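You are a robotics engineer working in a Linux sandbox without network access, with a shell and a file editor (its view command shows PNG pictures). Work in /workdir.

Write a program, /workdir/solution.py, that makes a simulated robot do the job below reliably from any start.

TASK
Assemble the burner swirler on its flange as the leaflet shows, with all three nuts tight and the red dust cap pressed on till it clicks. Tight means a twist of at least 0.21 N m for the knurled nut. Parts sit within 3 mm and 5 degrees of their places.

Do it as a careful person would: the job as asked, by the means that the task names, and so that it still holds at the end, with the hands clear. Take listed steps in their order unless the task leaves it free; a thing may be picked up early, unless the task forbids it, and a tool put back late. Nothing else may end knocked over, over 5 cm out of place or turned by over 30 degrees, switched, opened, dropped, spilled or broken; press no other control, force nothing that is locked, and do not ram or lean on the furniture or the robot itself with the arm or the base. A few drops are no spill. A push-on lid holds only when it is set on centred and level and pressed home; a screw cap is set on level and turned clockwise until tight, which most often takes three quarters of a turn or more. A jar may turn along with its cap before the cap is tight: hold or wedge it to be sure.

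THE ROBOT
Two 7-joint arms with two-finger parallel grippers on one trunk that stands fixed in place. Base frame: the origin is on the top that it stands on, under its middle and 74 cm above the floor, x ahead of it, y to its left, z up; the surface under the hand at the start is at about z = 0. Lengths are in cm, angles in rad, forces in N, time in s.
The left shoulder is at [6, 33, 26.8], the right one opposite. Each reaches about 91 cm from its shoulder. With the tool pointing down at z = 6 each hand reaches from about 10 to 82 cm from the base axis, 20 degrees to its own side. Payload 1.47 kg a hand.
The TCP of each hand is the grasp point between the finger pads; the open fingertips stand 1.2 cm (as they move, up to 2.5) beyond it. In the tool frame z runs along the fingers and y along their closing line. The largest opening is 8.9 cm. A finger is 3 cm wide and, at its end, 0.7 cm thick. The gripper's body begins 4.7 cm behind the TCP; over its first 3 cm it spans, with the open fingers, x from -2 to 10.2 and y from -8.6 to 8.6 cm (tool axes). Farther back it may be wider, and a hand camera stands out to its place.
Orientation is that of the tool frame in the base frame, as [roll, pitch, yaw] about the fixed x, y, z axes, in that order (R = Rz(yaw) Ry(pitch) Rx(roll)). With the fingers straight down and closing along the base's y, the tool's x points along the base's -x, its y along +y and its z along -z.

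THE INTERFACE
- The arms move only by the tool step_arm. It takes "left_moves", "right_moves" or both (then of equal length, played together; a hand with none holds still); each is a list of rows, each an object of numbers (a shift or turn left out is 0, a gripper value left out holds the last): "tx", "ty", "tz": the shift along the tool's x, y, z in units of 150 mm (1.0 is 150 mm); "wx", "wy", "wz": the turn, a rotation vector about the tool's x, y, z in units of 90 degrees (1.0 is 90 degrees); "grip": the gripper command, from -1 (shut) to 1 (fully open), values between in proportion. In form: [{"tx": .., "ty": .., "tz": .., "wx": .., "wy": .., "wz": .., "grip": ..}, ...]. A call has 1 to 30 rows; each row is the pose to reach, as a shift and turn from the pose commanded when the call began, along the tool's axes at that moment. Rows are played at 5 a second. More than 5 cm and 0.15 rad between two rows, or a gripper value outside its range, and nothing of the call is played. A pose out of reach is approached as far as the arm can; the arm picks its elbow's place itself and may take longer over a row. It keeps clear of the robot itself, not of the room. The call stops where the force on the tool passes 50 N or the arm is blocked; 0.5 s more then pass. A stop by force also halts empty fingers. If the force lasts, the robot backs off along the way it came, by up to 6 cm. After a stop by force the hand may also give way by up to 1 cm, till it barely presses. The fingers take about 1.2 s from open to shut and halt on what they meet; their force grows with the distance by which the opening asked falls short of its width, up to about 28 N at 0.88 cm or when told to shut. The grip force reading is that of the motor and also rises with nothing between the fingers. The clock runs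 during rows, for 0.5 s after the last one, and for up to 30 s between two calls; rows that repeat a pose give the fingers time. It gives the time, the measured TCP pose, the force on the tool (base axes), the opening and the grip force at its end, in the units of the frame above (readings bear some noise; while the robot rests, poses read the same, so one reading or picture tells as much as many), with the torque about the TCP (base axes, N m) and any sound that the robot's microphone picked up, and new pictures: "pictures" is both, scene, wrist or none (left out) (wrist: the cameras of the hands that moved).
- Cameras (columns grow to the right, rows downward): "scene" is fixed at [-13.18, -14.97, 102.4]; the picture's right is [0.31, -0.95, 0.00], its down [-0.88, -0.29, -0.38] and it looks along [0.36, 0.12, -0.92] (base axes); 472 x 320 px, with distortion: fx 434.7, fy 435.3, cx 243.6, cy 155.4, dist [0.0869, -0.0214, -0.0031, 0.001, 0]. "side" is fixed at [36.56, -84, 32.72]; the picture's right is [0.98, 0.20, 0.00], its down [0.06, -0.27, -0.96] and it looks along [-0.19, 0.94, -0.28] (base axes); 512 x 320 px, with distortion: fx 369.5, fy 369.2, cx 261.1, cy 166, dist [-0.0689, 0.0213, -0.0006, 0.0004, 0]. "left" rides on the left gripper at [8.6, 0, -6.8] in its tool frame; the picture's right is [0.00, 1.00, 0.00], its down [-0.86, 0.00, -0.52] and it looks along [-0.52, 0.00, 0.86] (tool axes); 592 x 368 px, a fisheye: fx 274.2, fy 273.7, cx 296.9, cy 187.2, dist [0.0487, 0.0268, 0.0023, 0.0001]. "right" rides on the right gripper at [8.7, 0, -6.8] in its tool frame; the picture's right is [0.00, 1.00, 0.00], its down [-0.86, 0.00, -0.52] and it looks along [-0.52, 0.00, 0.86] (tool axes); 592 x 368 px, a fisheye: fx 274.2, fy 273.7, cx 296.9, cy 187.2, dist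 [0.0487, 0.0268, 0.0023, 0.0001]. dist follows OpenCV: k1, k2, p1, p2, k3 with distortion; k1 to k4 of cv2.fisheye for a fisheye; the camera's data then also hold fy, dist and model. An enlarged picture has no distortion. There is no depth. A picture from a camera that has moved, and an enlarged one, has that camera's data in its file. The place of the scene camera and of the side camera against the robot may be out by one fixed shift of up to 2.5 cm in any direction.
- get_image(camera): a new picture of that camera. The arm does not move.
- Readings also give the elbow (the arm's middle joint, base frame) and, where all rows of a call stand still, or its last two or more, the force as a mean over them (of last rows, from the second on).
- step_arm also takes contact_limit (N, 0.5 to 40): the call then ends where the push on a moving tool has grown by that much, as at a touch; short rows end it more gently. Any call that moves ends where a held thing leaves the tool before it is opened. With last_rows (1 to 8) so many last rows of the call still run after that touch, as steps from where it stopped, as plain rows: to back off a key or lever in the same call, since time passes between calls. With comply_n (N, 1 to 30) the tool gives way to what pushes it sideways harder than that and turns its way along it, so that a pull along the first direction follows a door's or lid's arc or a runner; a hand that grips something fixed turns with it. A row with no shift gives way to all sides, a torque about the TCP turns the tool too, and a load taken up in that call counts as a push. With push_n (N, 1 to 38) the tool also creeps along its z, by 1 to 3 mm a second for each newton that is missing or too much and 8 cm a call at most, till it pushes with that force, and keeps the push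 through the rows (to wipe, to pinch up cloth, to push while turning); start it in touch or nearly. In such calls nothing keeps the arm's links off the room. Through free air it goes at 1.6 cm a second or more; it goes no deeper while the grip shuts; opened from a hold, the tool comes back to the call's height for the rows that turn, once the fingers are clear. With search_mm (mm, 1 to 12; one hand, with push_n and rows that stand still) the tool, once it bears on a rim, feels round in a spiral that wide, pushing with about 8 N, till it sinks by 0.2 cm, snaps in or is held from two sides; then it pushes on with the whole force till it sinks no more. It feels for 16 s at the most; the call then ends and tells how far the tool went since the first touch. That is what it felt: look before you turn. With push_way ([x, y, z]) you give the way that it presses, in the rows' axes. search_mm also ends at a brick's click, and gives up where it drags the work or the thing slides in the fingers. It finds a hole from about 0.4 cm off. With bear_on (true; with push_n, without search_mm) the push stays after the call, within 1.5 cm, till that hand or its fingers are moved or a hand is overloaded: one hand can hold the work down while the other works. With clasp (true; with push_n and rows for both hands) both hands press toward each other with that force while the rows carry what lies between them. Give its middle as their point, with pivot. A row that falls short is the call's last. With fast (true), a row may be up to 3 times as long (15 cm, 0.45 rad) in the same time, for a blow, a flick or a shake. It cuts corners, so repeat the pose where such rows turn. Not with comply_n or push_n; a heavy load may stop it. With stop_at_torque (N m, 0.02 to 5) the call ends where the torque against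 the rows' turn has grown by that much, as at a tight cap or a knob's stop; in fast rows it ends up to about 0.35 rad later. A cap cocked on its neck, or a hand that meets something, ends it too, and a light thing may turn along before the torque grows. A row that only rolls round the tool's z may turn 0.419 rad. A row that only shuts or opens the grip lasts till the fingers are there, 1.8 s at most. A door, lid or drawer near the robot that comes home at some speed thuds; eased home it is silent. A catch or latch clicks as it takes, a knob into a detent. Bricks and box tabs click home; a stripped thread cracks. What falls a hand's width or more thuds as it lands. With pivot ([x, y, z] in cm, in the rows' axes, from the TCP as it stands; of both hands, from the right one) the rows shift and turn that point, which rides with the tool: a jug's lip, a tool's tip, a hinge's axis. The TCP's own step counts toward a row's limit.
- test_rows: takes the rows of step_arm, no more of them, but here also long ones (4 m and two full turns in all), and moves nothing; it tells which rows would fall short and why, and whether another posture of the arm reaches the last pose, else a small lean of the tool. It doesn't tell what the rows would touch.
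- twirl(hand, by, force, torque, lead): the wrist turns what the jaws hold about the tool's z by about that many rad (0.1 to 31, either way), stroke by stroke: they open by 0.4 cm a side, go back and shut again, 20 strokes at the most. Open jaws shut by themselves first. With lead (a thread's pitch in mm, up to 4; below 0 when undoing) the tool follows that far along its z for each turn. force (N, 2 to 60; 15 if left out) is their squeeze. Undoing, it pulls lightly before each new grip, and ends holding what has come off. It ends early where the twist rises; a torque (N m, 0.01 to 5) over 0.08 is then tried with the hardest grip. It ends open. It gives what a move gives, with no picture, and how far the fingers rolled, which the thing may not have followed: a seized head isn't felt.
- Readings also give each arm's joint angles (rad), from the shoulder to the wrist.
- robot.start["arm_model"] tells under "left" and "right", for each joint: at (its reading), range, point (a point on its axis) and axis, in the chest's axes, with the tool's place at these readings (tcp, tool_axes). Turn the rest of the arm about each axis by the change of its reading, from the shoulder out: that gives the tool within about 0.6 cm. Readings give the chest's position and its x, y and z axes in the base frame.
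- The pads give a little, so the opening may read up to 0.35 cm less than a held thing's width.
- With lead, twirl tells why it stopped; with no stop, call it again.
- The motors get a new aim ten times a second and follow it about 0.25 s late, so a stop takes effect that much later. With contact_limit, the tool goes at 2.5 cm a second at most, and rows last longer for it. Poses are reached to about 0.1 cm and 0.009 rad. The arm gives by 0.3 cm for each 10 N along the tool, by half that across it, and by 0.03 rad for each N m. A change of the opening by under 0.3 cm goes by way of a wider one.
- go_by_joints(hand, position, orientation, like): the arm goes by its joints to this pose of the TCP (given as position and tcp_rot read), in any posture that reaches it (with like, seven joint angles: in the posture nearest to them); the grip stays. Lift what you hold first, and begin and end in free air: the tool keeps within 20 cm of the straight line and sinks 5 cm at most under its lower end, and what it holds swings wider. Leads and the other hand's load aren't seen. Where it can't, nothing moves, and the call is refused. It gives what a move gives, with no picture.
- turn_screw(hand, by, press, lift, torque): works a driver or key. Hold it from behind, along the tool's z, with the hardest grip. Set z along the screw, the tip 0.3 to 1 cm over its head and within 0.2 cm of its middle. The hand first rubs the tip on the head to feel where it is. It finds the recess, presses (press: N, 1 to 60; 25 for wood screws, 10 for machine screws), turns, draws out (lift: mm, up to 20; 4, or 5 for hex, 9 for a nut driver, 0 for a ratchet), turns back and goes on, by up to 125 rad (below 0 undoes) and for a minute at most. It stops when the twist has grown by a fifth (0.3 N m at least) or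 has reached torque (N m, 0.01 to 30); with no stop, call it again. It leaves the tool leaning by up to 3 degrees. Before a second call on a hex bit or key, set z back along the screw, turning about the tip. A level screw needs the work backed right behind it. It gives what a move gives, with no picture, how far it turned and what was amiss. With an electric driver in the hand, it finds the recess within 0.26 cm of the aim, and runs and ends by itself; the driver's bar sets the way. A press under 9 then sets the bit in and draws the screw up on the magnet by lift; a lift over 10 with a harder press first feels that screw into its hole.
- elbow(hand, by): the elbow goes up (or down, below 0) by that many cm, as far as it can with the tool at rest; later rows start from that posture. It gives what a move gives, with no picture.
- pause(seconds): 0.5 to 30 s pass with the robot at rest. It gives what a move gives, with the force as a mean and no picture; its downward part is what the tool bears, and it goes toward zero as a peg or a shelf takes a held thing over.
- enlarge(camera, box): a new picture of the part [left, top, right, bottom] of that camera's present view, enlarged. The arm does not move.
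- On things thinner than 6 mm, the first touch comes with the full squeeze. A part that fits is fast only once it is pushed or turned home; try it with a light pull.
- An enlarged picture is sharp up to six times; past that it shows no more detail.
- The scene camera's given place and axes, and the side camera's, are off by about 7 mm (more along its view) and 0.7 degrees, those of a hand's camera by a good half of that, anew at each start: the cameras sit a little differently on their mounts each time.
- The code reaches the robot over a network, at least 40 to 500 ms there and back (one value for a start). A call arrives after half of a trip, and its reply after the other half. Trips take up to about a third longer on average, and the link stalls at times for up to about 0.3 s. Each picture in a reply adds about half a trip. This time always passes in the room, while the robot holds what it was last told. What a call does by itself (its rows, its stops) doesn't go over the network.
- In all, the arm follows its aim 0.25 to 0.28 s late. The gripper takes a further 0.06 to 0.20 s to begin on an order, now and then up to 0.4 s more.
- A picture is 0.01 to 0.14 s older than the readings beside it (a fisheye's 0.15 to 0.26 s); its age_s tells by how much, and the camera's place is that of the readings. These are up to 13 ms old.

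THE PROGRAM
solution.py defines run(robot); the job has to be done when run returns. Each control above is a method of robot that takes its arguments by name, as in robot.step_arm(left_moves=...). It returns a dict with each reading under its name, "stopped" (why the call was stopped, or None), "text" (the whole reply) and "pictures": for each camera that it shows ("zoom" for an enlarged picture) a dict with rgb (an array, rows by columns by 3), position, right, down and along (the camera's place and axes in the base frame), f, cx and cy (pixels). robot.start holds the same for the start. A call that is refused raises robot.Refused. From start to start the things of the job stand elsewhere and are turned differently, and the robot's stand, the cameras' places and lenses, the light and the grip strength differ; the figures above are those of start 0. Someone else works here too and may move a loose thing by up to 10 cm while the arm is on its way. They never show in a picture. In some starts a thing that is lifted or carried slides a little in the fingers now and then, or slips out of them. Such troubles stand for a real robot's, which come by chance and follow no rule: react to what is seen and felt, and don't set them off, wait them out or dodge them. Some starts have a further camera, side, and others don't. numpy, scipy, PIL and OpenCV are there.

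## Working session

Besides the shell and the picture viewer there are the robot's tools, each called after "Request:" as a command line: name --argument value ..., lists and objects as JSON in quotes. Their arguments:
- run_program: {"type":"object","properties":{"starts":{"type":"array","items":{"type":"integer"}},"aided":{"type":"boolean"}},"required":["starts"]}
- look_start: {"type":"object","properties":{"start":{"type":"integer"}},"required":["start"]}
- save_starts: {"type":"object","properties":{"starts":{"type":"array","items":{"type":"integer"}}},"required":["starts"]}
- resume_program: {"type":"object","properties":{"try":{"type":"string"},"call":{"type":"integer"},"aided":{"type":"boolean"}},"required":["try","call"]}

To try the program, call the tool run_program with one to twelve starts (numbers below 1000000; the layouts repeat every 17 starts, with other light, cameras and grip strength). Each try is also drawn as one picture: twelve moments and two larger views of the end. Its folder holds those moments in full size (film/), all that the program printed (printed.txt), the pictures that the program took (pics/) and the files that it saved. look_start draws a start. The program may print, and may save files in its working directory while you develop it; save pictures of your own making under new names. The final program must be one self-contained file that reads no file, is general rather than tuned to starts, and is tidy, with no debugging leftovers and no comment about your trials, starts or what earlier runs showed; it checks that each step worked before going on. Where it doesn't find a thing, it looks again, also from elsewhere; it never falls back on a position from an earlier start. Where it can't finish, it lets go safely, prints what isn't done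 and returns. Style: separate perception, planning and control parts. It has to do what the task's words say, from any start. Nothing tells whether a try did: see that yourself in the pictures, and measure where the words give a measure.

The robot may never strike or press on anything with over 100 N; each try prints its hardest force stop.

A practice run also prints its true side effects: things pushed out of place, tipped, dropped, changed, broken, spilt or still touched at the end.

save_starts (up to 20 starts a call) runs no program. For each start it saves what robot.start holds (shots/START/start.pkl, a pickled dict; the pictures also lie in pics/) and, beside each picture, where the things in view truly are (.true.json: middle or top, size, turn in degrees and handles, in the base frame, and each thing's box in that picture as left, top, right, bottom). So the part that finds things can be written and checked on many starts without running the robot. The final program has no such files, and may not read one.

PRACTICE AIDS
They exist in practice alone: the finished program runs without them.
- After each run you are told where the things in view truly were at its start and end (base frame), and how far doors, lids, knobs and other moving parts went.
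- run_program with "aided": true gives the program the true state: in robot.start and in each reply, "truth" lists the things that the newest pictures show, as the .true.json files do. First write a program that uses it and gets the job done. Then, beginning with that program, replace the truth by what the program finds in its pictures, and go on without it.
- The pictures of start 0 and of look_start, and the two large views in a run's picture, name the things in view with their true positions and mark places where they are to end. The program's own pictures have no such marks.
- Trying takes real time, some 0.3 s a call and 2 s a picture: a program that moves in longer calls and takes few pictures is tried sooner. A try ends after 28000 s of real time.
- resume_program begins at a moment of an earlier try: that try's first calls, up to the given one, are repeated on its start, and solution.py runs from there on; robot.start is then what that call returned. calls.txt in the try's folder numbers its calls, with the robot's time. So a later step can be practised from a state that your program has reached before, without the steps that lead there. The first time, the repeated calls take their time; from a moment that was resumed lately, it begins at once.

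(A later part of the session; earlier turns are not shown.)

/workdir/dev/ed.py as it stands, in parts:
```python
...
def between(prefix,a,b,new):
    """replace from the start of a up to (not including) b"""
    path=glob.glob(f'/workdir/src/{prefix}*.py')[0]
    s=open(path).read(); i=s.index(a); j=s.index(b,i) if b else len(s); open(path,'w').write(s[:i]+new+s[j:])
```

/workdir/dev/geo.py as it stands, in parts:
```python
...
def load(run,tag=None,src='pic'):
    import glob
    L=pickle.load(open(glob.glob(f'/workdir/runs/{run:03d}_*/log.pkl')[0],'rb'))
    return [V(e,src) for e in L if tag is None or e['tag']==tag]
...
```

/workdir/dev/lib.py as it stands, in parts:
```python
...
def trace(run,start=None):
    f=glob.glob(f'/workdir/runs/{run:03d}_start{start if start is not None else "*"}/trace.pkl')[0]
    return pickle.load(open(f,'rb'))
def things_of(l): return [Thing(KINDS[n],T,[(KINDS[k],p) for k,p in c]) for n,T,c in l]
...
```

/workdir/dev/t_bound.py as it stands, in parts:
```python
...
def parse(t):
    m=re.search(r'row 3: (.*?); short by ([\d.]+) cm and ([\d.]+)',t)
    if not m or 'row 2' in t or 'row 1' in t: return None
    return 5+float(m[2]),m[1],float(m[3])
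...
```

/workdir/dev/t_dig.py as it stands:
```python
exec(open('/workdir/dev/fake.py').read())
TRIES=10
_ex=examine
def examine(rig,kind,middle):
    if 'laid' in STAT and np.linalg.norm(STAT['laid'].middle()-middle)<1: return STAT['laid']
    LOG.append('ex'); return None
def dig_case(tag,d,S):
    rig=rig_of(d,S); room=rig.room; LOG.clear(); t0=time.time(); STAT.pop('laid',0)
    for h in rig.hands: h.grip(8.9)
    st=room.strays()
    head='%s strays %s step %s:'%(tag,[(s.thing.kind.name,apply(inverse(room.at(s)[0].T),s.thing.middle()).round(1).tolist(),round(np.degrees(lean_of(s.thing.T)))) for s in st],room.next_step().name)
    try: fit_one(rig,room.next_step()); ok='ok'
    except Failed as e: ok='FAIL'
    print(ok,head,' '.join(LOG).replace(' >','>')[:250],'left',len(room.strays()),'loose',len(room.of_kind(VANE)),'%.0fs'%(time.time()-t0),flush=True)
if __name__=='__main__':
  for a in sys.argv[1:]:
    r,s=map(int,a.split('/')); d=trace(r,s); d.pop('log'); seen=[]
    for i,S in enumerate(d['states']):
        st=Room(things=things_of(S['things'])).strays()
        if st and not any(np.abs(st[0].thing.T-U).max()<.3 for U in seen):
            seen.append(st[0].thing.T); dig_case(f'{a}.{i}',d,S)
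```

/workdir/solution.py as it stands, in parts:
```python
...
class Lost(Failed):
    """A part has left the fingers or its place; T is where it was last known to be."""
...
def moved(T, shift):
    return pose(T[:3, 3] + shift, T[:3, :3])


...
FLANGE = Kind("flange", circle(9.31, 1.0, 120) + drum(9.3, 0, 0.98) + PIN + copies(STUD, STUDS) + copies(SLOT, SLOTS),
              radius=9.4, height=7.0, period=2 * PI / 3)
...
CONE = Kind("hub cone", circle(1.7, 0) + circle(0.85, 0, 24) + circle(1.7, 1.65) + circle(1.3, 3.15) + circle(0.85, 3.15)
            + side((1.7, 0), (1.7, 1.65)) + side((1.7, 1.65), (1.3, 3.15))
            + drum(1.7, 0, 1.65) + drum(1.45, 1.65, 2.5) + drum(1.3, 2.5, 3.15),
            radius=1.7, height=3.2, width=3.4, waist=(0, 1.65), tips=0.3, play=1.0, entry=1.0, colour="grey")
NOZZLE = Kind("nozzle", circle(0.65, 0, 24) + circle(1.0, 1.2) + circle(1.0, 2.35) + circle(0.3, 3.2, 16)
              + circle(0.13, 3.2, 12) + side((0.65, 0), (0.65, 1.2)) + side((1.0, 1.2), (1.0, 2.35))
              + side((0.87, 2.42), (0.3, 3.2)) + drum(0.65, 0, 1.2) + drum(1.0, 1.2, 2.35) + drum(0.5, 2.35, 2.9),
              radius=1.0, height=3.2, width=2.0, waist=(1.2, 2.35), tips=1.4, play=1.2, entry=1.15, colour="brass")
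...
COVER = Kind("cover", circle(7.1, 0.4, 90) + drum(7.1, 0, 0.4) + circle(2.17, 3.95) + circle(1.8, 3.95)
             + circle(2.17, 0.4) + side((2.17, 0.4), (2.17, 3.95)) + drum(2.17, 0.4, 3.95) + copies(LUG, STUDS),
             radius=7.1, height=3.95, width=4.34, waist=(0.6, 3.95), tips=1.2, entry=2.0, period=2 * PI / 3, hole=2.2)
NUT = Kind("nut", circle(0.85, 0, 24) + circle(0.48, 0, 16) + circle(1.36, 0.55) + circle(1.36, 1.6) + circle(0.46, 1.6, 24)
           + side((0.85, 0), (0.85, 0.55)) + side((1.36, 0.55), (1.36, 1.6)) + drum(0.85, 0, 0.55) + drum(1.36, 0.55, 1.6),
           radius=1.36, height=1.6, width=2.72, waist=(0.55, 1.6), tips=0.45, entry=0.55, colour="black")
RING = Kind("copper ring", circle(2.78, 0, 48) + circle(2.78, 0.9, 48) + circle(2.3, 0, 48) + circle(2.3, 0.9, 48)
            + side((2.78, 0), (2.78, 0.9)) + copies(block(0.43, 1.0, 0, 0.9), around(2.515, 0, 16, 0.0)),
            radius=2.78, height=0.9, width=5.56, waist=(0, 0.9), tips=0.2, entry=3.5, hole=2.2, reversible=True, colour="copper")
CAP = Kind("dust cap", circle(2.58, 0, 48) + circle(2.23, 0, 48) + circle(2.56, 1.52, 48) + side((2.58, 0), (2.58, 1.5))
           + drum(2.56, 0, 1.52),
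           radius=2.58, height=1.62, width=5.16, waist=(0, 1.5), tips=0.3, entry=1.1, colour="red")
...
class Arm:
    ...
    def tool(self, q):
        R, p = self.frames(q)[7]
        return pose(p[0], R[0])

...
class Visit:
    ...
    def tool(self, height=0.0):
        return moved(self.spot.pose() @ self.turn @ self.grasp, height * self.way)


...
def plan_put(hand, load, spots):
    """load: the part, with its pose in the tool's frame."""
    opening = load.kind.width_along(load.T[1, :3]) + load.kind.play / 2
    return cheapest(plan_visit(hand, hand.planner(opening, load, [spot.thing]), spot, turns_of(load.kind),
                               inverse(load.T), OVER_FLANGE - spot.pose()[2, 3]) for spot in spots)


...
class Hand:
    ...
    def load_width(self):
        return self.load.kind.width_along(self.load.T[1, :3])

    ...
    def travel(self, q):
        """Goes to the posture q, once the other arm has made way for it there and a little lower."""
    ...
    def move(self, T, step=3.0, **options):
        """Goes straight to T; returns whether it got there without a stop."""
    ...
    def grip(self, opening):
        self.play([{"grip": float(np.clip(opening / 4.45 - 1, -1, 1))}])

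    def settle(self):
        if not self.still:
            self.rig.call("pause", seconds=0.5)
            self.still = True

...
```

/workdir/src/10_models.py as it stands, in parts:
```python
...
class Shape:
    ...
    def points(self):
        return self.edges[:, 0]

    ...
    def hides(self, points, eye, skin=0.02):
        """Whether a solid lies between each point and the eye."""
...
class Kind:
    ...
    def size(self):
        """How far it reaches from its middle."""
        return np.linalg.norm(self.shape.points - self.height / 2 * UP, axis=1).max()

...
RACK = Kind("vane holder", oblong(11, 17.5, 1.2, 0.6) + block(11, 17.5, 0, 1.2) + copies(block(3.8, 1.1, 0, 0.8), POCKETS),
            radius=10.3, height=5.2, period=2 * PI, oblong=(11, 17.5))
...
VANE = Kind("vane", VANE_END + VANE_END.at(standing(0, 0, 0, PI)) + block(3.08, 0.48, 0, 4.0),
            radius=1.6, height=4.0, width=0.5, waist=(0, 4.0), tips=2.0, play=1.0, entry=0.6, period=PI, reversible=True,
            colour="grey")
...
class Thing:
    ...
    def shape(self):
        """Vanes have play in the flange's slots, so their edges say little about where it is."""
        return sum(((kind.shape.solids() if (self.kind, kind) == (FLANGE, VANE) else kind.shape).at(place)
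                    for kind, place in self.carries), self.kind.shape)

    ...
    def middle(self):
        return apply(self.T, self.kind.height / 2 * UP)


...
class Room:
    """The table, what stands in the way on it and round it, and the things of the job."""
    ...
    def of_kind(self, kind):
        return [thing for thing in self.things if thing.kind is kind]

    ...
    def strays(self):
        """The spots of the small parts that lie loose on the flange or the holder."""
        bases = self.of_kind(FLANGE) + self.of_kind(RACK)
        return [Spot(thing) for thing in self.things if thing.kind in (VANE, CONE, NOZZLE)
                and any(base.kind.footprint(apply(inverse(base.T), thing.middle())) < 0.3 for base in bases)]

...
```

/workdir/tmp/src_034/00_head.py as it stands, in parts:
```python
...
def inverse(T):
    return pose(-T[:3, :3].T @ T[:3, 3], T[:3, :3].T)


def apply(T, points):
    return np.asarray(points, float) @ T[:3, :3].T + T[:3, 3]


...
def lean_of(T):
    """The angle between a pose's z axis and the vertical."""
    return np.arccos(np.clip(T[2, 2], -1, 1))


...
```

```bash
cd /workdir; export OMP_NUM_THREADS=1; grep -n "EXAMINED\|regrasp\|FAILED\|shut" runs/034_start77/trace.txt | tail -22 | cut -c1-200; python3 - <<'E'
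exec(open('/workdir/dev/fake.py').read())
d=trace(34,77)
for i,S in enumerate(d['states'][:14]):
    R=Room(things=things_of(S['things'])); rack=R.of_kind(RACK)[0]
    print(i,S.get('failed','')[:30],[(apply(inverse(rack.T),t.middle()).round(1).tolist(),round(np.degrees(lean_of(t.T)))) for t in R.of_kind(VANE)],len(rack.carries),len(R.strays()))
E
```

```text
232:1641.7   shut 3.99 27.5
233:1645.0 FAILED-RAISED the vane is gone from the fingers or its place ['__init__', 'take', 'fetch', 'fit_one']
235:1686.0   EXAMINED vane #[200, 201, 202, 203] near [33.9 43.4  2. ] q=0.97 at [32.14 44.02  2.21] lean 89 truth [32.1 44.   2.3] 90
238:1686.0 == regrasp vane: right at [31.89 42.04  2.21] lean 90 pitch -27 heading -97 w 3.2 cost 3.8 call 812
241:1730.9 FAILED-RAISED the vane is not where it was ['__init__', 'sight', 'come_down', 'take']
243:1778.5   EXAMINED vane #[210, 211, 212, 213] near [33.9 43.4  2. ] q=0.94 at [32.15 44.02  2.22] lean 90 truth [32.1 44.   2.3] 90
246:1778.5 == regrasp vane: left at [31.89 42.03  2.22] lean 90 pitch -20 heading 83 w 3.2 cost 2.2 call 852
251:1823.9   shut 3.96 27.7
252:1827.2 FAILED-RAISED the vane is gone from the fingers or its place ['__init__', 'take', 'fetch', 'fit_one']
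254:1867.5   EXAMINED vane #[220, 221, 222, 223] near [33.9 43.4  2. ] q=0.94 at [32.15 44.01  2.24] lean 89 truth [32.1 44.   2.3] 90
257:1867.5 == regrasp vane: left at [32.39 46.    2.24] lean 90 pitch -20 heading 83 w 3.2 cost 2.7 call 891
262:1914.8   shut 3.96 27.8
263:1918.2 FAILED-RAISED the vane is gone from the fingers or its place ['__init__', 'take', 'fetch', 'fit_one']
265:1960.1   EXAMINED vane #[230, 231, 232, 233] near [33.9 43.4  2. ] q=0.93 at [32.15 44.02  2.28] lean 89 truth [32.1 44.   2.3] 90
268:1960.1 == regrasp vane: left at [32.39 46.    2.28] lean 90 pitch -20 heading 83 w 3.2 cost 2.7 call 933
273:2007.0   shut 3.94 28.0
274:2010.3 FAILED-RAISED the vane is gone from the fingers or its place ['__init__', 'take', 'fetch', 'fit_one']
276:2049.9   EXAMINED vane #[240, 241, 242, 243] near [33.9 43.4  2. ] q=0.97 at [32.16 44.03  2.21] lean 90 truth [32.2 44.   2.3] 90
279:2049.9 == regrasp vane: left at [31.91 42.05  2.21] lean 90 pitch -35 heading 83 w 3.2 cost 2.5 call 973
284:2095.8   shut 3.25 27.9
290:2153.2   EXAMINED vane #[248, 249, 250, 251] near [ 39.6  -19.6    0.42] q=0.96 at [ 39.65 -19.12   0.25] lean 87 truth [ 39.6 -19.1   0.3] 90
291:2153.2 FAILED-RAISED a vane could not be fitted ['fit_one', 'assemble', 'run', 'run']
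0  [] 9 0
1  [] 8 0
2  [] 7 0
3  [] 6 0
4  [] 5 0
5  [] 4 0
6 the vane is gone from the fing [] 3 0
7  [([-2.7, 0.4, 2.2], 90)] 3 1
8 the vane is gone from the fing [] 3 0
9  [([-2.7, 0.4, 2.2], 90)] 3 1
10 the vane is gone from the fing [] 3 0
11  [([-2.7, 0.4, 2.2], 90)] 3 1
12 the vane is gone from the fing [] 3 0
13  [([-2.7, 0.4, 2.2], 90)] 3 1
```

```bash
cd /workdir; export OMP_NUM_THREADS=1; (timeout 300 python3 dev/t_dig.py 34/77 2>&1 | cut -c1-420 > tmp/j1.txt &); cat > tmp/p.py <<'E'
exec(open('/workdir/dev/t_dig.py').read().split("if __name__")[0])
import cProfile,pstats
d=trace(34,73)
pr=cProfile.Profile(); pr.enable(); dig_case('x',d,d['states'][7]); pr.disable()
pstats.Stats(pr).sort_stats('cumtime').print_stats(22)
E
timeout 400 python3 tmp/p.py 2>&1 | cut -c1-150 | grep -v '^$' | tail -26; cat tmp/j1.txt
```

```text
         6695944 function calls (6684204 primitive calls) in 129.737 seconds
   Ordered by: cumulative time
   List reduced from 444 to 22 due to restriction <22>
   ncalls  tottime  percall  cumtime  percall filename:lineno(function)
        1    0.000    0.000  129.742  129.742 <string>:7(dig_case)
        1    0.000    0.000  129.737  129.737 /workdir/src/70_job.py:89(fit_one)
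        3    0.001    0.000  129.195   43.065 /workdir/src/70_job.py:53(dig_out)
        4    0.003    0.001  127.278   31.820 /workdir/src/37_regrasps.py:140(plan_regrasp)
32563/21175    0.039    0.000  120.947    0.006 {built-in method builtins.sorted}
      260    0.001    0.000  120.930    0.465 /workdir/src/37_regrasps.py:142(<genexpr>)
      264    0.181    0.001  120.929    0.458 /workdir/src/37_regrasps.py:111(holds_for_regrasp)
     3113    4.706    0.002   91.367    0.029 /workdir/src/30_planning.py:47(hand_clearance)
    16241   13.658    0.001   84.924    0.005 /workdir/src/10_models.py:39(distance)
   408320   57.545    0.000   57.545    0.000 {method 'reduce' of 'numpy.ufunc' objects}
   131313    0.159    0.000   36.394    0.000 {method 'max' of 'numpy.ndarray' objects}
      492    0.588    0.001   29.468    0.060 /workdir/src/35_grasps.py:69(jaw_room)
     7837   22.215    0.003   23.974    0.003 /workdir/src/30_planning.py:16(ball_gaps)
   134354   13.684    0.000   13.743    0.000 /workdir/src/00_head.py:107(apply)
     3594    0.353    0.000   13.394    0.004 /workdir/src/10_models.py:257(distance)
        9    0.030    0.003    7.662    0.851 /workdir/src/37_regrasps.py:75(plan_laying)
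      772    0.026    0.000    5.897    0.008 /workdir/src/35_grasps.py:53(plan_visit)
      823    0.093    0.000    5.815    0.007 /workdir/src/30_planning.py:82(reach)
      480    1.500    0.003    3.521    0.007 /workdir/src/37_regrasps.py:18(grasps_on)
   224471    1.354    0.000    2.668    0.000 /workdir/src/00_head.py:103(inverse)
```

```bash
cd /workdir; cat src/30_planning.py
```

```text
# ======================================================================
# Planning: what is in the way, which posture reaches a pose, and by which route
# ======================================================================

@dataclass
class Reach:
    """A posture for the first of some poses, the room left round the arm in all of them, and its cost."""
    T: np.ndarray
    q: np.ndarray
    clearance: float
    cost: float


def ball_gaps(middles, radii, others):
    """For each posture, the least gap between its balls (n, m, 3) and other balls, fixed or per posture."""
    squares = ((middles ** 2).sum(-1)[..., None] + (others[..., :3] ** 2).sum(-1)[..., None, :]
               - 2 * middles @ np.swapaxes(others[..., :3], -1, -2))
    return (np.sqrt(np.maximum(squares, 0)) - radii[:, None] - others[..., None, :, 3]).min((1, 2))


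def body_balls(arm, q, opening, column=True):
    hand = hand_balls(opening)
    return np.vstack([np.c_[arm.balls(arm.frames(q))[0], arm.radii], arm.column if column else arm.column[:0],
                      np.c_[apply(arm.tool(q), hand[:, :3]), hand[:, 3]]])


class Planner:
    """Plans for one arm while the other stands still."""

    ROLLS = np.arange(-2.9, 2.95, 0.145)
    AMPLE = 3.0     # more clearance than this is worth nothing
    CEILING = 66.0  # the hand stays well under the head of the camera pole

    def __init__(self, arm, room, other_balls, opening, load=None, touched=(), shunned=()):
        """load: points of what the hand holds, in the tool's frame; touched: things that the hand may be at;
        shunned: postures that have failed."""
        self.arm, self.room, self.shunned = arm, room, shunned
        self.fixed = np.vstack([pole_balls(), other_balls + [0, 0, 0, 1.5]])
        self.hand = hand_balls(opening)
        if load is not None:
            self.hand = np.vstack([self.hand, np.c_[load, np.zeros(len(load))]])
        self.solids = [(thing, thing.solid(), thing in touched) for thing in room.things]
        self.leeway = 0.6 * ((self.hand[:, 3] < 1) & bool(touched))   # fingers that feel their way may pass closer

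    def hand_clearance(self, R, p):
        """The room left round the hand at tool poses R (n, 3, 3), p (n, 3)."""
        middles, radii = p[:, None] + self.hand[:, :3] @ R.transpose(0, 2, 1), self.hand[:, 3]
        gaps = self.room.distance(middles) - radii + self.leeway
        for thing, solid, touched in self.solids:
            near = (np.linalg.norm(middles - thing.T[:3, 3], axis=-1) < thing.kind.radius + 14) & (radii >= 0.1 * touched)
            if near.any():
                gap = solid.distance(middles[near]) - radii[np.nonzero(near)[1]]
                gaps[near] = np.minimum(gaps[near], 15 * gap + 2 if touched else 2 * gap - 0.5)
        gaps = np.min([gaps.min(1), ball_gaps(middles, radii, np.vstack([self.fixed, self.arm.column])),
                       4 * ball_gaps(middles, radii, self.arm.guard) - 0.4, self.CEILING - p[:, 2]], 0)
        return np.where((middles[..., 2] - radii).min(1) < -0.1, -9.0, gaps)

    def arm_clearance(self, q):
        """The room left round the links, and between the hand and the upper arm, in postures (n, 7)."""
        arm, frames = self.arm, self.arm.frames(q)
        middles, (R, p) = arm.balls(frames), frames[7]
        bulky = self.hand[self.hand[:, 3] > 1]
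        outer = np.concatenate([middles[:, arm.links > 4], p[:, None] + bulky[:, :3] @ R.transpose(0, 2, 1)], 1)
        outer_radii = np.r_[arm.radii[arm.links > 4], bulky[:, 3]]
        upper = np.concatenate([middles, np.broadcast_to(arm.radii[:, None], (len(p), len(arm.radii), 1))], -1)
        return np.min([(np.minimum(self.room.distance(middles), self.room.headroom(middles)) - arm.radii).min(1),
                       ball_gaps(middles, arm.radii, self.fixed),
                       ball_gaps(outer, outer_radii, arm.guard),
                       ball_gaps(outer, outer_radii, upper[:, :6])], 0)

    def in_sight(self, point, eye):
        """Whether neither the room nor the robot's fixed parts stand between a point and an eye."""
        ray = point + (eye - point) * np.linspace(0.15, 1, 16)[:, None]
        return (self.room.distance(ray).min() > -0.5
                and ball_gaps(ray[None], np.zeros(len(ray)), np.vstack([self.fixed, self.arm.core]))[0] > 0.5)

    def clearance(self, q):
        return np.minimum(self.arm_clearance(q), self.hand_clearance(*self.arm.frames(q)[7]))

    def reach(self, poses, near, roll=0.0):
        """The best posture that passes through poses, and can roll the tool that far either way; None if there is none."""
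        arm, stack = self.arm, np.array(poses)
        hand = self.hand_clearance(stack[:, :3, :3], stack[:, :3, 3]).min()
        if hand < 0:
            return None
        q = np.array([arm.postures(T, self.ROLLS) for T in poses])
        q = q[:, np.isfinite(q).all((0, 2))]
        q = q[:, (np.abs(q - q[0]).max((0, 2)) < 1.2) & (np.abs(q[0, :, 4]) < 1.35) & (q[0, :, 5] > 0.1)
              & (np.abs(q[0, :, 2]) < 1.9) & (np.abs(q[0, :, 6]) < 2.9 - 1.15 * roll)]
        if not q.size:
            return None
        clearance = np.minimum(hand, self.arm_clearance(q.reshape(-1, 7)).reshape(q.shape[:2]).min(0))
        to_limit = np.minimum(q - arm.limits[:, 0], arm.limits[:, 1] - q).min((0, 2))
        cost = (np.maximum(self.AMPLE - clearance, 0) ** 2 + 0.8 * q[0, :, 4] ** 2 + 0.25 * np.abs(q[0, :, 2])
                + 0.15 * np.abs(q[0] - near).max(1) + 8 * np.maximum(0.25 - to_limit, 0)
                + 6 * np.maximum(0.9 - q[:, :, 3].min(0), 0) + 4 * np.abs(q - q[0]).max((0, 2)) ** 2)
        cost[clearance < 0] = np.inf
        for posture in self.shunned:
            cost[np.abs(q[0] - posture).max(1) < 0.4] = np.inf
        best = cost.argmin()
        return Reach(poses[0], q[0, best], clearance[best], cost[best]) if np.isfinite(cost[best]) else None

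    def free(self, a, b, margin):
        """Whether the straight way between two postures keeps the margin, or what its ends have."""
        count = int(np.abs(b - a).max() / 0.035) + 4
        clearance = self.clearance(a + (b - a) * np.linspace(0, 1, count)[:, None])
        share = np.linspace(0, 1, count)
        ease = margin * np.abs(b - a).max() / 0.25
        needed = np.minimum(margin, np.minimum(clearance[0] + ease * share, clearance[-1] + ease * (1 - share)) - 0.4)
        return (clearance >= needed).all()

    def pieces(self, a, b):
        """Postures that cut a move of the joints till the tool strays and sinks little; else the robot finds a way of its own."""
        share = np.linspace(0, 1, 21)[:, None]
        p = self.arm.frames(a + (b - a) * share)[7][1]
        if np.linalg.norm(p - p[0] - (p[-1] - p[0]) * share, axis=1).max() < 15 and p[:, 2].min() > p[[0, -1], 2].min() - 3:
            return [b]
        return self.pieces(a, (a + b) / 2) + self.pieces((a + b) / 2, b)

    def route(self, start, goal, trail=(), barred=()):
        """Postures that lead from start to goal by straight moves of the joints. trail: postures it has been in."""
        if (tuple(start), tuple(goal)) not in barred and self.free(start, goal, 2.0):
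            return [goal]
        for margin, explore in ((2.0, False), (1.5, True), (0.7, True)):
            nodes = self.waypoints(start, goal, trail, margin)
            if path := self.shortest(np.array([start, goal] + nodes), margin, barred):
                return path
            if explore and (nodes := self.explore(start, goal, margin)):
                if path := self.shortest(np.array([start, goal] + nodes), margin - 0.2, barred):
                    return path
        raise NoWay("no free way for the arm")

    def shortest(self, nodes, margin, barred):
        """The shortest free way from the first of some postures to the second, by way of the others; None if there is none."""
        cost = 0.6 + np.abs(nodes[:, None] - nodes).max(-1) + 0.02 * self.arm.frames(nodes)[7][1][:, 2]
        known = set()
        while True:
            length, before = dijkstra(np.where(np.isfinite(cost), cost, 0), indices=0, return_predecessors=True)
            if not np.isfinite(length[1]):
                return None
            path = [1]
            while path[0] != 0:
                path.insert(0, before[path[0]])
            for leg in zip(path, path[1:]):
                a, b = nodes[list(leg)]
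                if leg not in known and ((tuple(a), tuple(b)) in barred or not self.free(a, b, margin)):
                    cost[leg] = np.inf
                    break
                known.add(leg)
            else:
                return list(nodes[path[1:]])

    def explore(self, start, goal, margin):
        """Postures that join start and goal, from two random trees that grow toward each other; none if these do not meet."""
        low = np.maximum(np.minimum(start, goal) - 1.1, self.arm.limits[:, 0])
        high = np.minimum(np.maximum(start, goal) + 1.1, self.arm.limits[:, 1])
        trees = [[[start]], [[goal]]]   # each branch holds the whole way from its root
        for target in np.random.default_rng(0).uniform(low, high, (500, 7)):
            ends = []
            for tree in trees:
                branch = min(tree, key=lambda branch: np.linalg.norm((branch[-1] - target)[:6]))
                way = np.linspace(branch[-1], target, int(np.abs(target - branch[-1]).max() / 0.035) + 2)
                clearance = self.clearance(way)
                count = np.argmin(np.r_[clearance >= min(margin, clearance[0] - 1e-6), False])
                if count < min(4, len(way)):
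                    break
                target = way[count - 1 if count == len(way) else count * 3 // 4]
                tree.append(branch + [target])
                ends.append(tree[-1])
            if len(ends) == 2 and np.allclose(ends[0][-1], ends[1][-1]):
                return ends[0][1:] + ends[1][1:-1]
            trees.reverse()
        return []

    def waypoints(self, start, goal, trail, margin):
        """Postures over, and drawn back from, both ends of a move, and some in the open between them."""
        arm, nodes = self.arm, list(trail)
        for q in (start, goal, (start + goal) / 2):
            T = arm.tool(q)
            out = unit((T[:3, 3] - arm.shoulder) * [1, 1, 0])
            shifts = [h * UP for h in (4, 9, 16, 26)] + [-8 * T[:3, 2]]
            shifts += [h * UP + d * out for h in (6, 18) for d in (-12, 10)]
            for shift in shifts:
                options = arm.postures(moved(T, shift), q[6] + np.linspace(-0.6, 0.6, 9))
                if np.isfinite(options).any():
                    nodes.append(options[np.nanargmin(np.abs(options - q).sum(1))])
            nodes += [arm.upright(np.arctan2(out[1], out[0]), lean, bend, roll) for roll in (0.0, q[6])
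                      for lean, bend in ((-1.05, 2.3), (-0.65, 2.2), (-0.2, 1.9))]
        nodes = np.array(nodes)
        nodes = nodes[((nodes > arm.limits[:, 0]) & (nodes < arm.limits[:, 1])).all(1)]
        return list(nodes[self.clearance(nodes) >= margin])


def cheapest(options):
    return min((option for option in options if option), key=lambda option: option.cost, default=None)


def plan_rests(planner, near, needed):
    """Postures, best first, in which an arm waits, drawn in and clear of the balls that the other arm needs."""
    arm = planner.arm
    q = np.array([arm.upright(azimuth, lean, bend, roll) for azimuth in np.arange(-10, 11) * PI / 12
                  for lean, bend in ((-0.85, 2.3), (-0.55, 2.25), (-0.25, 2.0)) for roll in (0, -PI / 2, PI / 2)])
    gaps = [ball_gaps(balls[None, :, :3], balls[:, 3], needed)[0]
            for balls in (body_balls(arm, posture, 8.9, column=False) for posture in q)]
    cost = (2 * np.maximum(planner.AMPLE - planner.clearance(q), 0) ** 2 + 0.1 * np.maximum(14 - np.array(gaps), 0) ** 2
            + np.abs(q - near).max(1) + 0.5 * np.abs(q[:, 0]) + 0.2 * np.abs(q[:, 6]))
    return q[np.argsort(cost)[:(cost < cost.min() + 12).sum()]]


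def rank_viewpoints(camera, arm, points, lacking, screens):
    """Tool poses, best first, with how much detail each would add at points of the table that lack it."""
    ranked = []
    for radius in (22, 36, 50):
        for azimuth in np.arange(-5, 6) * PI / 7:
            for heading in azimuth + np.radians([-135, -45, 45, 135]):
                T = pose(arm.shoulder * [1, 1, 0] + polar(radius, azimuth, 32), pointing_down(heading))
                eye = T @ camera.mount
                shown = camera.lens.shows(apply(inverse(eye), points), border=12)
                detail = detail_at(points[shown], eye[:3, 3], camera.lens, screens + finger_shape(8.9).at(T))
                ranked.append((np.clip(detail - (ENOUGH_DETAIL - lacking[shown]), 0, lacking[shown]).sum(), T))
    return sorted(ranked, key=lambda entry: -entry[0])
```

```bash
cd /workdir; export OMP_NUM_THREADS=1; cat tmp/j1.txt; cat dev/ed.py; python3 - <<'E'
import sys; sys.path.insert(0,'dev')
from ed import *
between('10','        best = np.full(points.shape[:-1], 99.0)','    def hides(','''        flat = points.reshape(-1, 3).T
        best = np.full(flat.shape[1], 99.0)
        for M, *size in self.blocks + self.drums:
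            p = np.abs(M[:3, :3].T @ (flat - M[:3, 3:]))
            gap = p - size[0][:, None] if len(size) == 1 else np.stack([np.hypot(p[0], p[1]) - size[0], p[2] - size[1]])
            best = np.minimum(best, np.linalg.norm(np.maximum(gap, 0), axis=0) + np.minimum(gap.max(0), 0))
        return best.reshape(points.shape[:-1])

''')
E
sed -n 38,52p src/10_models.py
```

```text
ok 34/77.7 strays [('vane', [-2.7, 0.4, 2.2], 90)] step vane: l-27 _l63(52,-20) L0 r-0> left 0 loose 0 42s
ok 34/77.13 strays [('vane', [-2.7, 0.4, 2.2], 90)] step vane: l-27 _l62(52,-20) L0 r0> left 0 loose 0 32s
ok 34/77.17 strays [('vane', [-2.7, 0.4, 2.2], 90)] step vane: l-28 _l63(52,-20) L0 r0> left 0 loose 0 18s
ok 34/77.33 strays [('vane', [-2.6, 0.4, 2.2], 90)] step vane: l-27 _l62(52,-20) L0 r0> left 0 loose 0 47s
import glob
def sub(prefix,a,b,n=1):
    path=glob.glob(f'/workdir/src/{prefix}*.py')[0] if not prefix.startswith(('dev','/')) else prefix
    s=open(path).read(); assert a in s,(path,a); open(path,'w').write(s.replace(a,b,n))
def between(prefix,a,b,new):
    """replace from the start of a up to (not including) b"""
    path=glob.glob(f'/workdir/src/{prefix}*.py')[0]
    s=open(path).read(); i=s.index(a); j=s.index(b,i) if b else len(s); open(path,'w').write(s[:i]+new+s[j:])

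    def distance(self, points):
        """How far each point is from the solids; below 0 inside."""
        flat = points.reshape(-1, 3).T
        best = np.full(flat.shape[1], 99.0)
        for M, *size in self.blocks + self.drums:
            p = np.abs(M[:3, :3].T @ (flat - M[:3, 3:]))
            gap = p - size[0][:, None] if len(size) == 1 else np.stack([np.hypot(p[0], p[1]) - size[0], p[2] - size[1]])
            best = np.minimum(best, np.linalg.norm(np.maximum(gap, 0), axis=0) + np.minimum(gap.max(0), 0))
        return best.reshape(points.shape[:-1])

    def hides(self, points, eye, skin=0.02):
        """Whether a solid lies between each point and the eye."""
        hidden = np.zeros(len(points), bool)
        solids = [(M, half - skin, 0) for M, half in self.blocks]
```

```bash
cd /workdir; grep -h "is gone" runs/03[0-4]_*/trace.txt | grep check_loads | sed -e 's/^ *[0-9.]* FAILED-RAISED the //' -e 's/ is gone from the fingers or its place//' | sort | uniq -c; grep -l "check_loads" runs/03[0-4]_*/trace.txt | wc -l; ls -d runs/03[0-4]_* | wc -l; for f in runs/03[0-4]_*/trace.txt; do awk -v f=$f '/^ *[0-9.]+ ==/{last=$0} /check_loads/{split(last,a," "); d=$0; w=1} w&&/FOUND/{print substr(f,6,12), substr(d,0,7), $3,$4,$5,$6,$7,$8; w=0}' $f; done | head -50
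```

```text
      1 copper ring ['__init__', 'check_loads', 'play', 'move']
      1 hub cone ['__init__', 'check_loads', 'play', 'move']
      1 nozzle ['__init__', 'check_loads', 'play', 'move']
      3 nozzle ['__init__', 'check_loads', 'swing', 'follow_route']
      1 nut ['__init__', 'check_loads', 'play', 'move']
      1 vane ['__init__', 'check_loads', 'play', 'move']
      3 vane ['__init__', 'check_loads', 'swing', 'follow_route']
8
58
033_start33/ 1588.5  vane [33.44 18.17 0.51]  
033_start47/ 1227.9  nozzle [48.17 53.33 1. ] 
033_start47/ 1414.6  nozzle [36.16 64.43 1. ] 
033_start47/ 1516.4  nozzle [29.32 52.59 1. ] 
034_start72/  644.5  hub cone [34.7 33. 1.6] 
034_start73/  364.6  vane [26.94 18.47 3. ] 
034_start74/  719.2  nozzle [16.17 15.58 1. ] 
034_start77/  398.5  vane [32.03 43.94 2.23]  
034_start80/  536.9  vane [19.06 34.45 2.22]  
034_start80/ 1262.9  nut [ 22.37 -34.19 1.36] 
034_start82/ 1266.8  copper ring [ 6.55 46.37 0.45]
```

```bash
cd /workdir; cp -r src tmp/src_035; cat > dev/f_drop.py <<'E'
tighten=lambda rig,spot:None
_put=put; _rng=[]; _count={}
def put(hand,seats):
    rig=hand.rig; kind=hand.load.kind; flange=rig.room.of_kind(FLANGE)[0]
    if not _rng:
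        rng=np.random.default_rng(int(abs(flange.T[0,3])*1e5)); _rng.append(rng)
        _rng.append({(VANE,rng.integers(0,4)):'lift',(VANE,rng.integers(5,7)):'over',(VANE,rng.integers(8,11)):'over',
                     (CONE,0):rng.choice(['over','']),(NOZZLE,0):rng.choice(['over','']),(COVER,0):rng.choice(['over','lift','','']),
                     (NUT,rng.integers(0,3)):rng.choice(['over','']),(RING,0):rng.choice(['over','']),(CAP,0):rng.choice(['over',''])})
    rng,plan=_rng; n=_count[kind]=_count.get(kind,-1)+1; where=plan.get((kind,n))
    if not where: return _put(hand,seats)
    if where=='over':
        v=plan_put(hand,hand.load,seats)
        if not v: return _put(hand,seats)
        hand.travel(v.q)
        if rng.random()<.5: hand.move(moved(hand.aim,np.r_[rng.uniform(-3,3,2),0]))
        else: hand.move(v.tool(rng.uniform(kind.entry+1.5,v.rise)),0.6,contact_limit=6)
    else: hand.move(moved(hand.aim,np.r_[rng.uniform(-1.5,1.5,2),0]))
    at=hand.tool()@hand.load.T; w=hand.load_width(); hand.load=None; hand.grip(w+.6); hand.grip(0 if rng.random()<0 else w+.6); hand.settle()
    print('DROP',kind.name,n,where,'%.0f'%rig.readings['clock'])
    raise Lost(kind,at)
import builtins
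def print(*a,**k):
    if k or not str(a[0]).startswith('Trying again: the') or 'is gone' not in a[0]: builtins.print(*a,**k)
E
python3 dev/build.py dev/f_drop.py dev/f_trace.py; cat dev/build.py; python3 -c "import ast;ast.parse(open('solution.py').read())"
```

```text
import glob,sys
s=''.join(open(f).read() for f in sorted(glob.glob('/workdir/src/*.py')))
for f in sys.argv[1:]: s+='\n\n'+open(f).read()
open('/workdir/solution.py','w').write(s)
```

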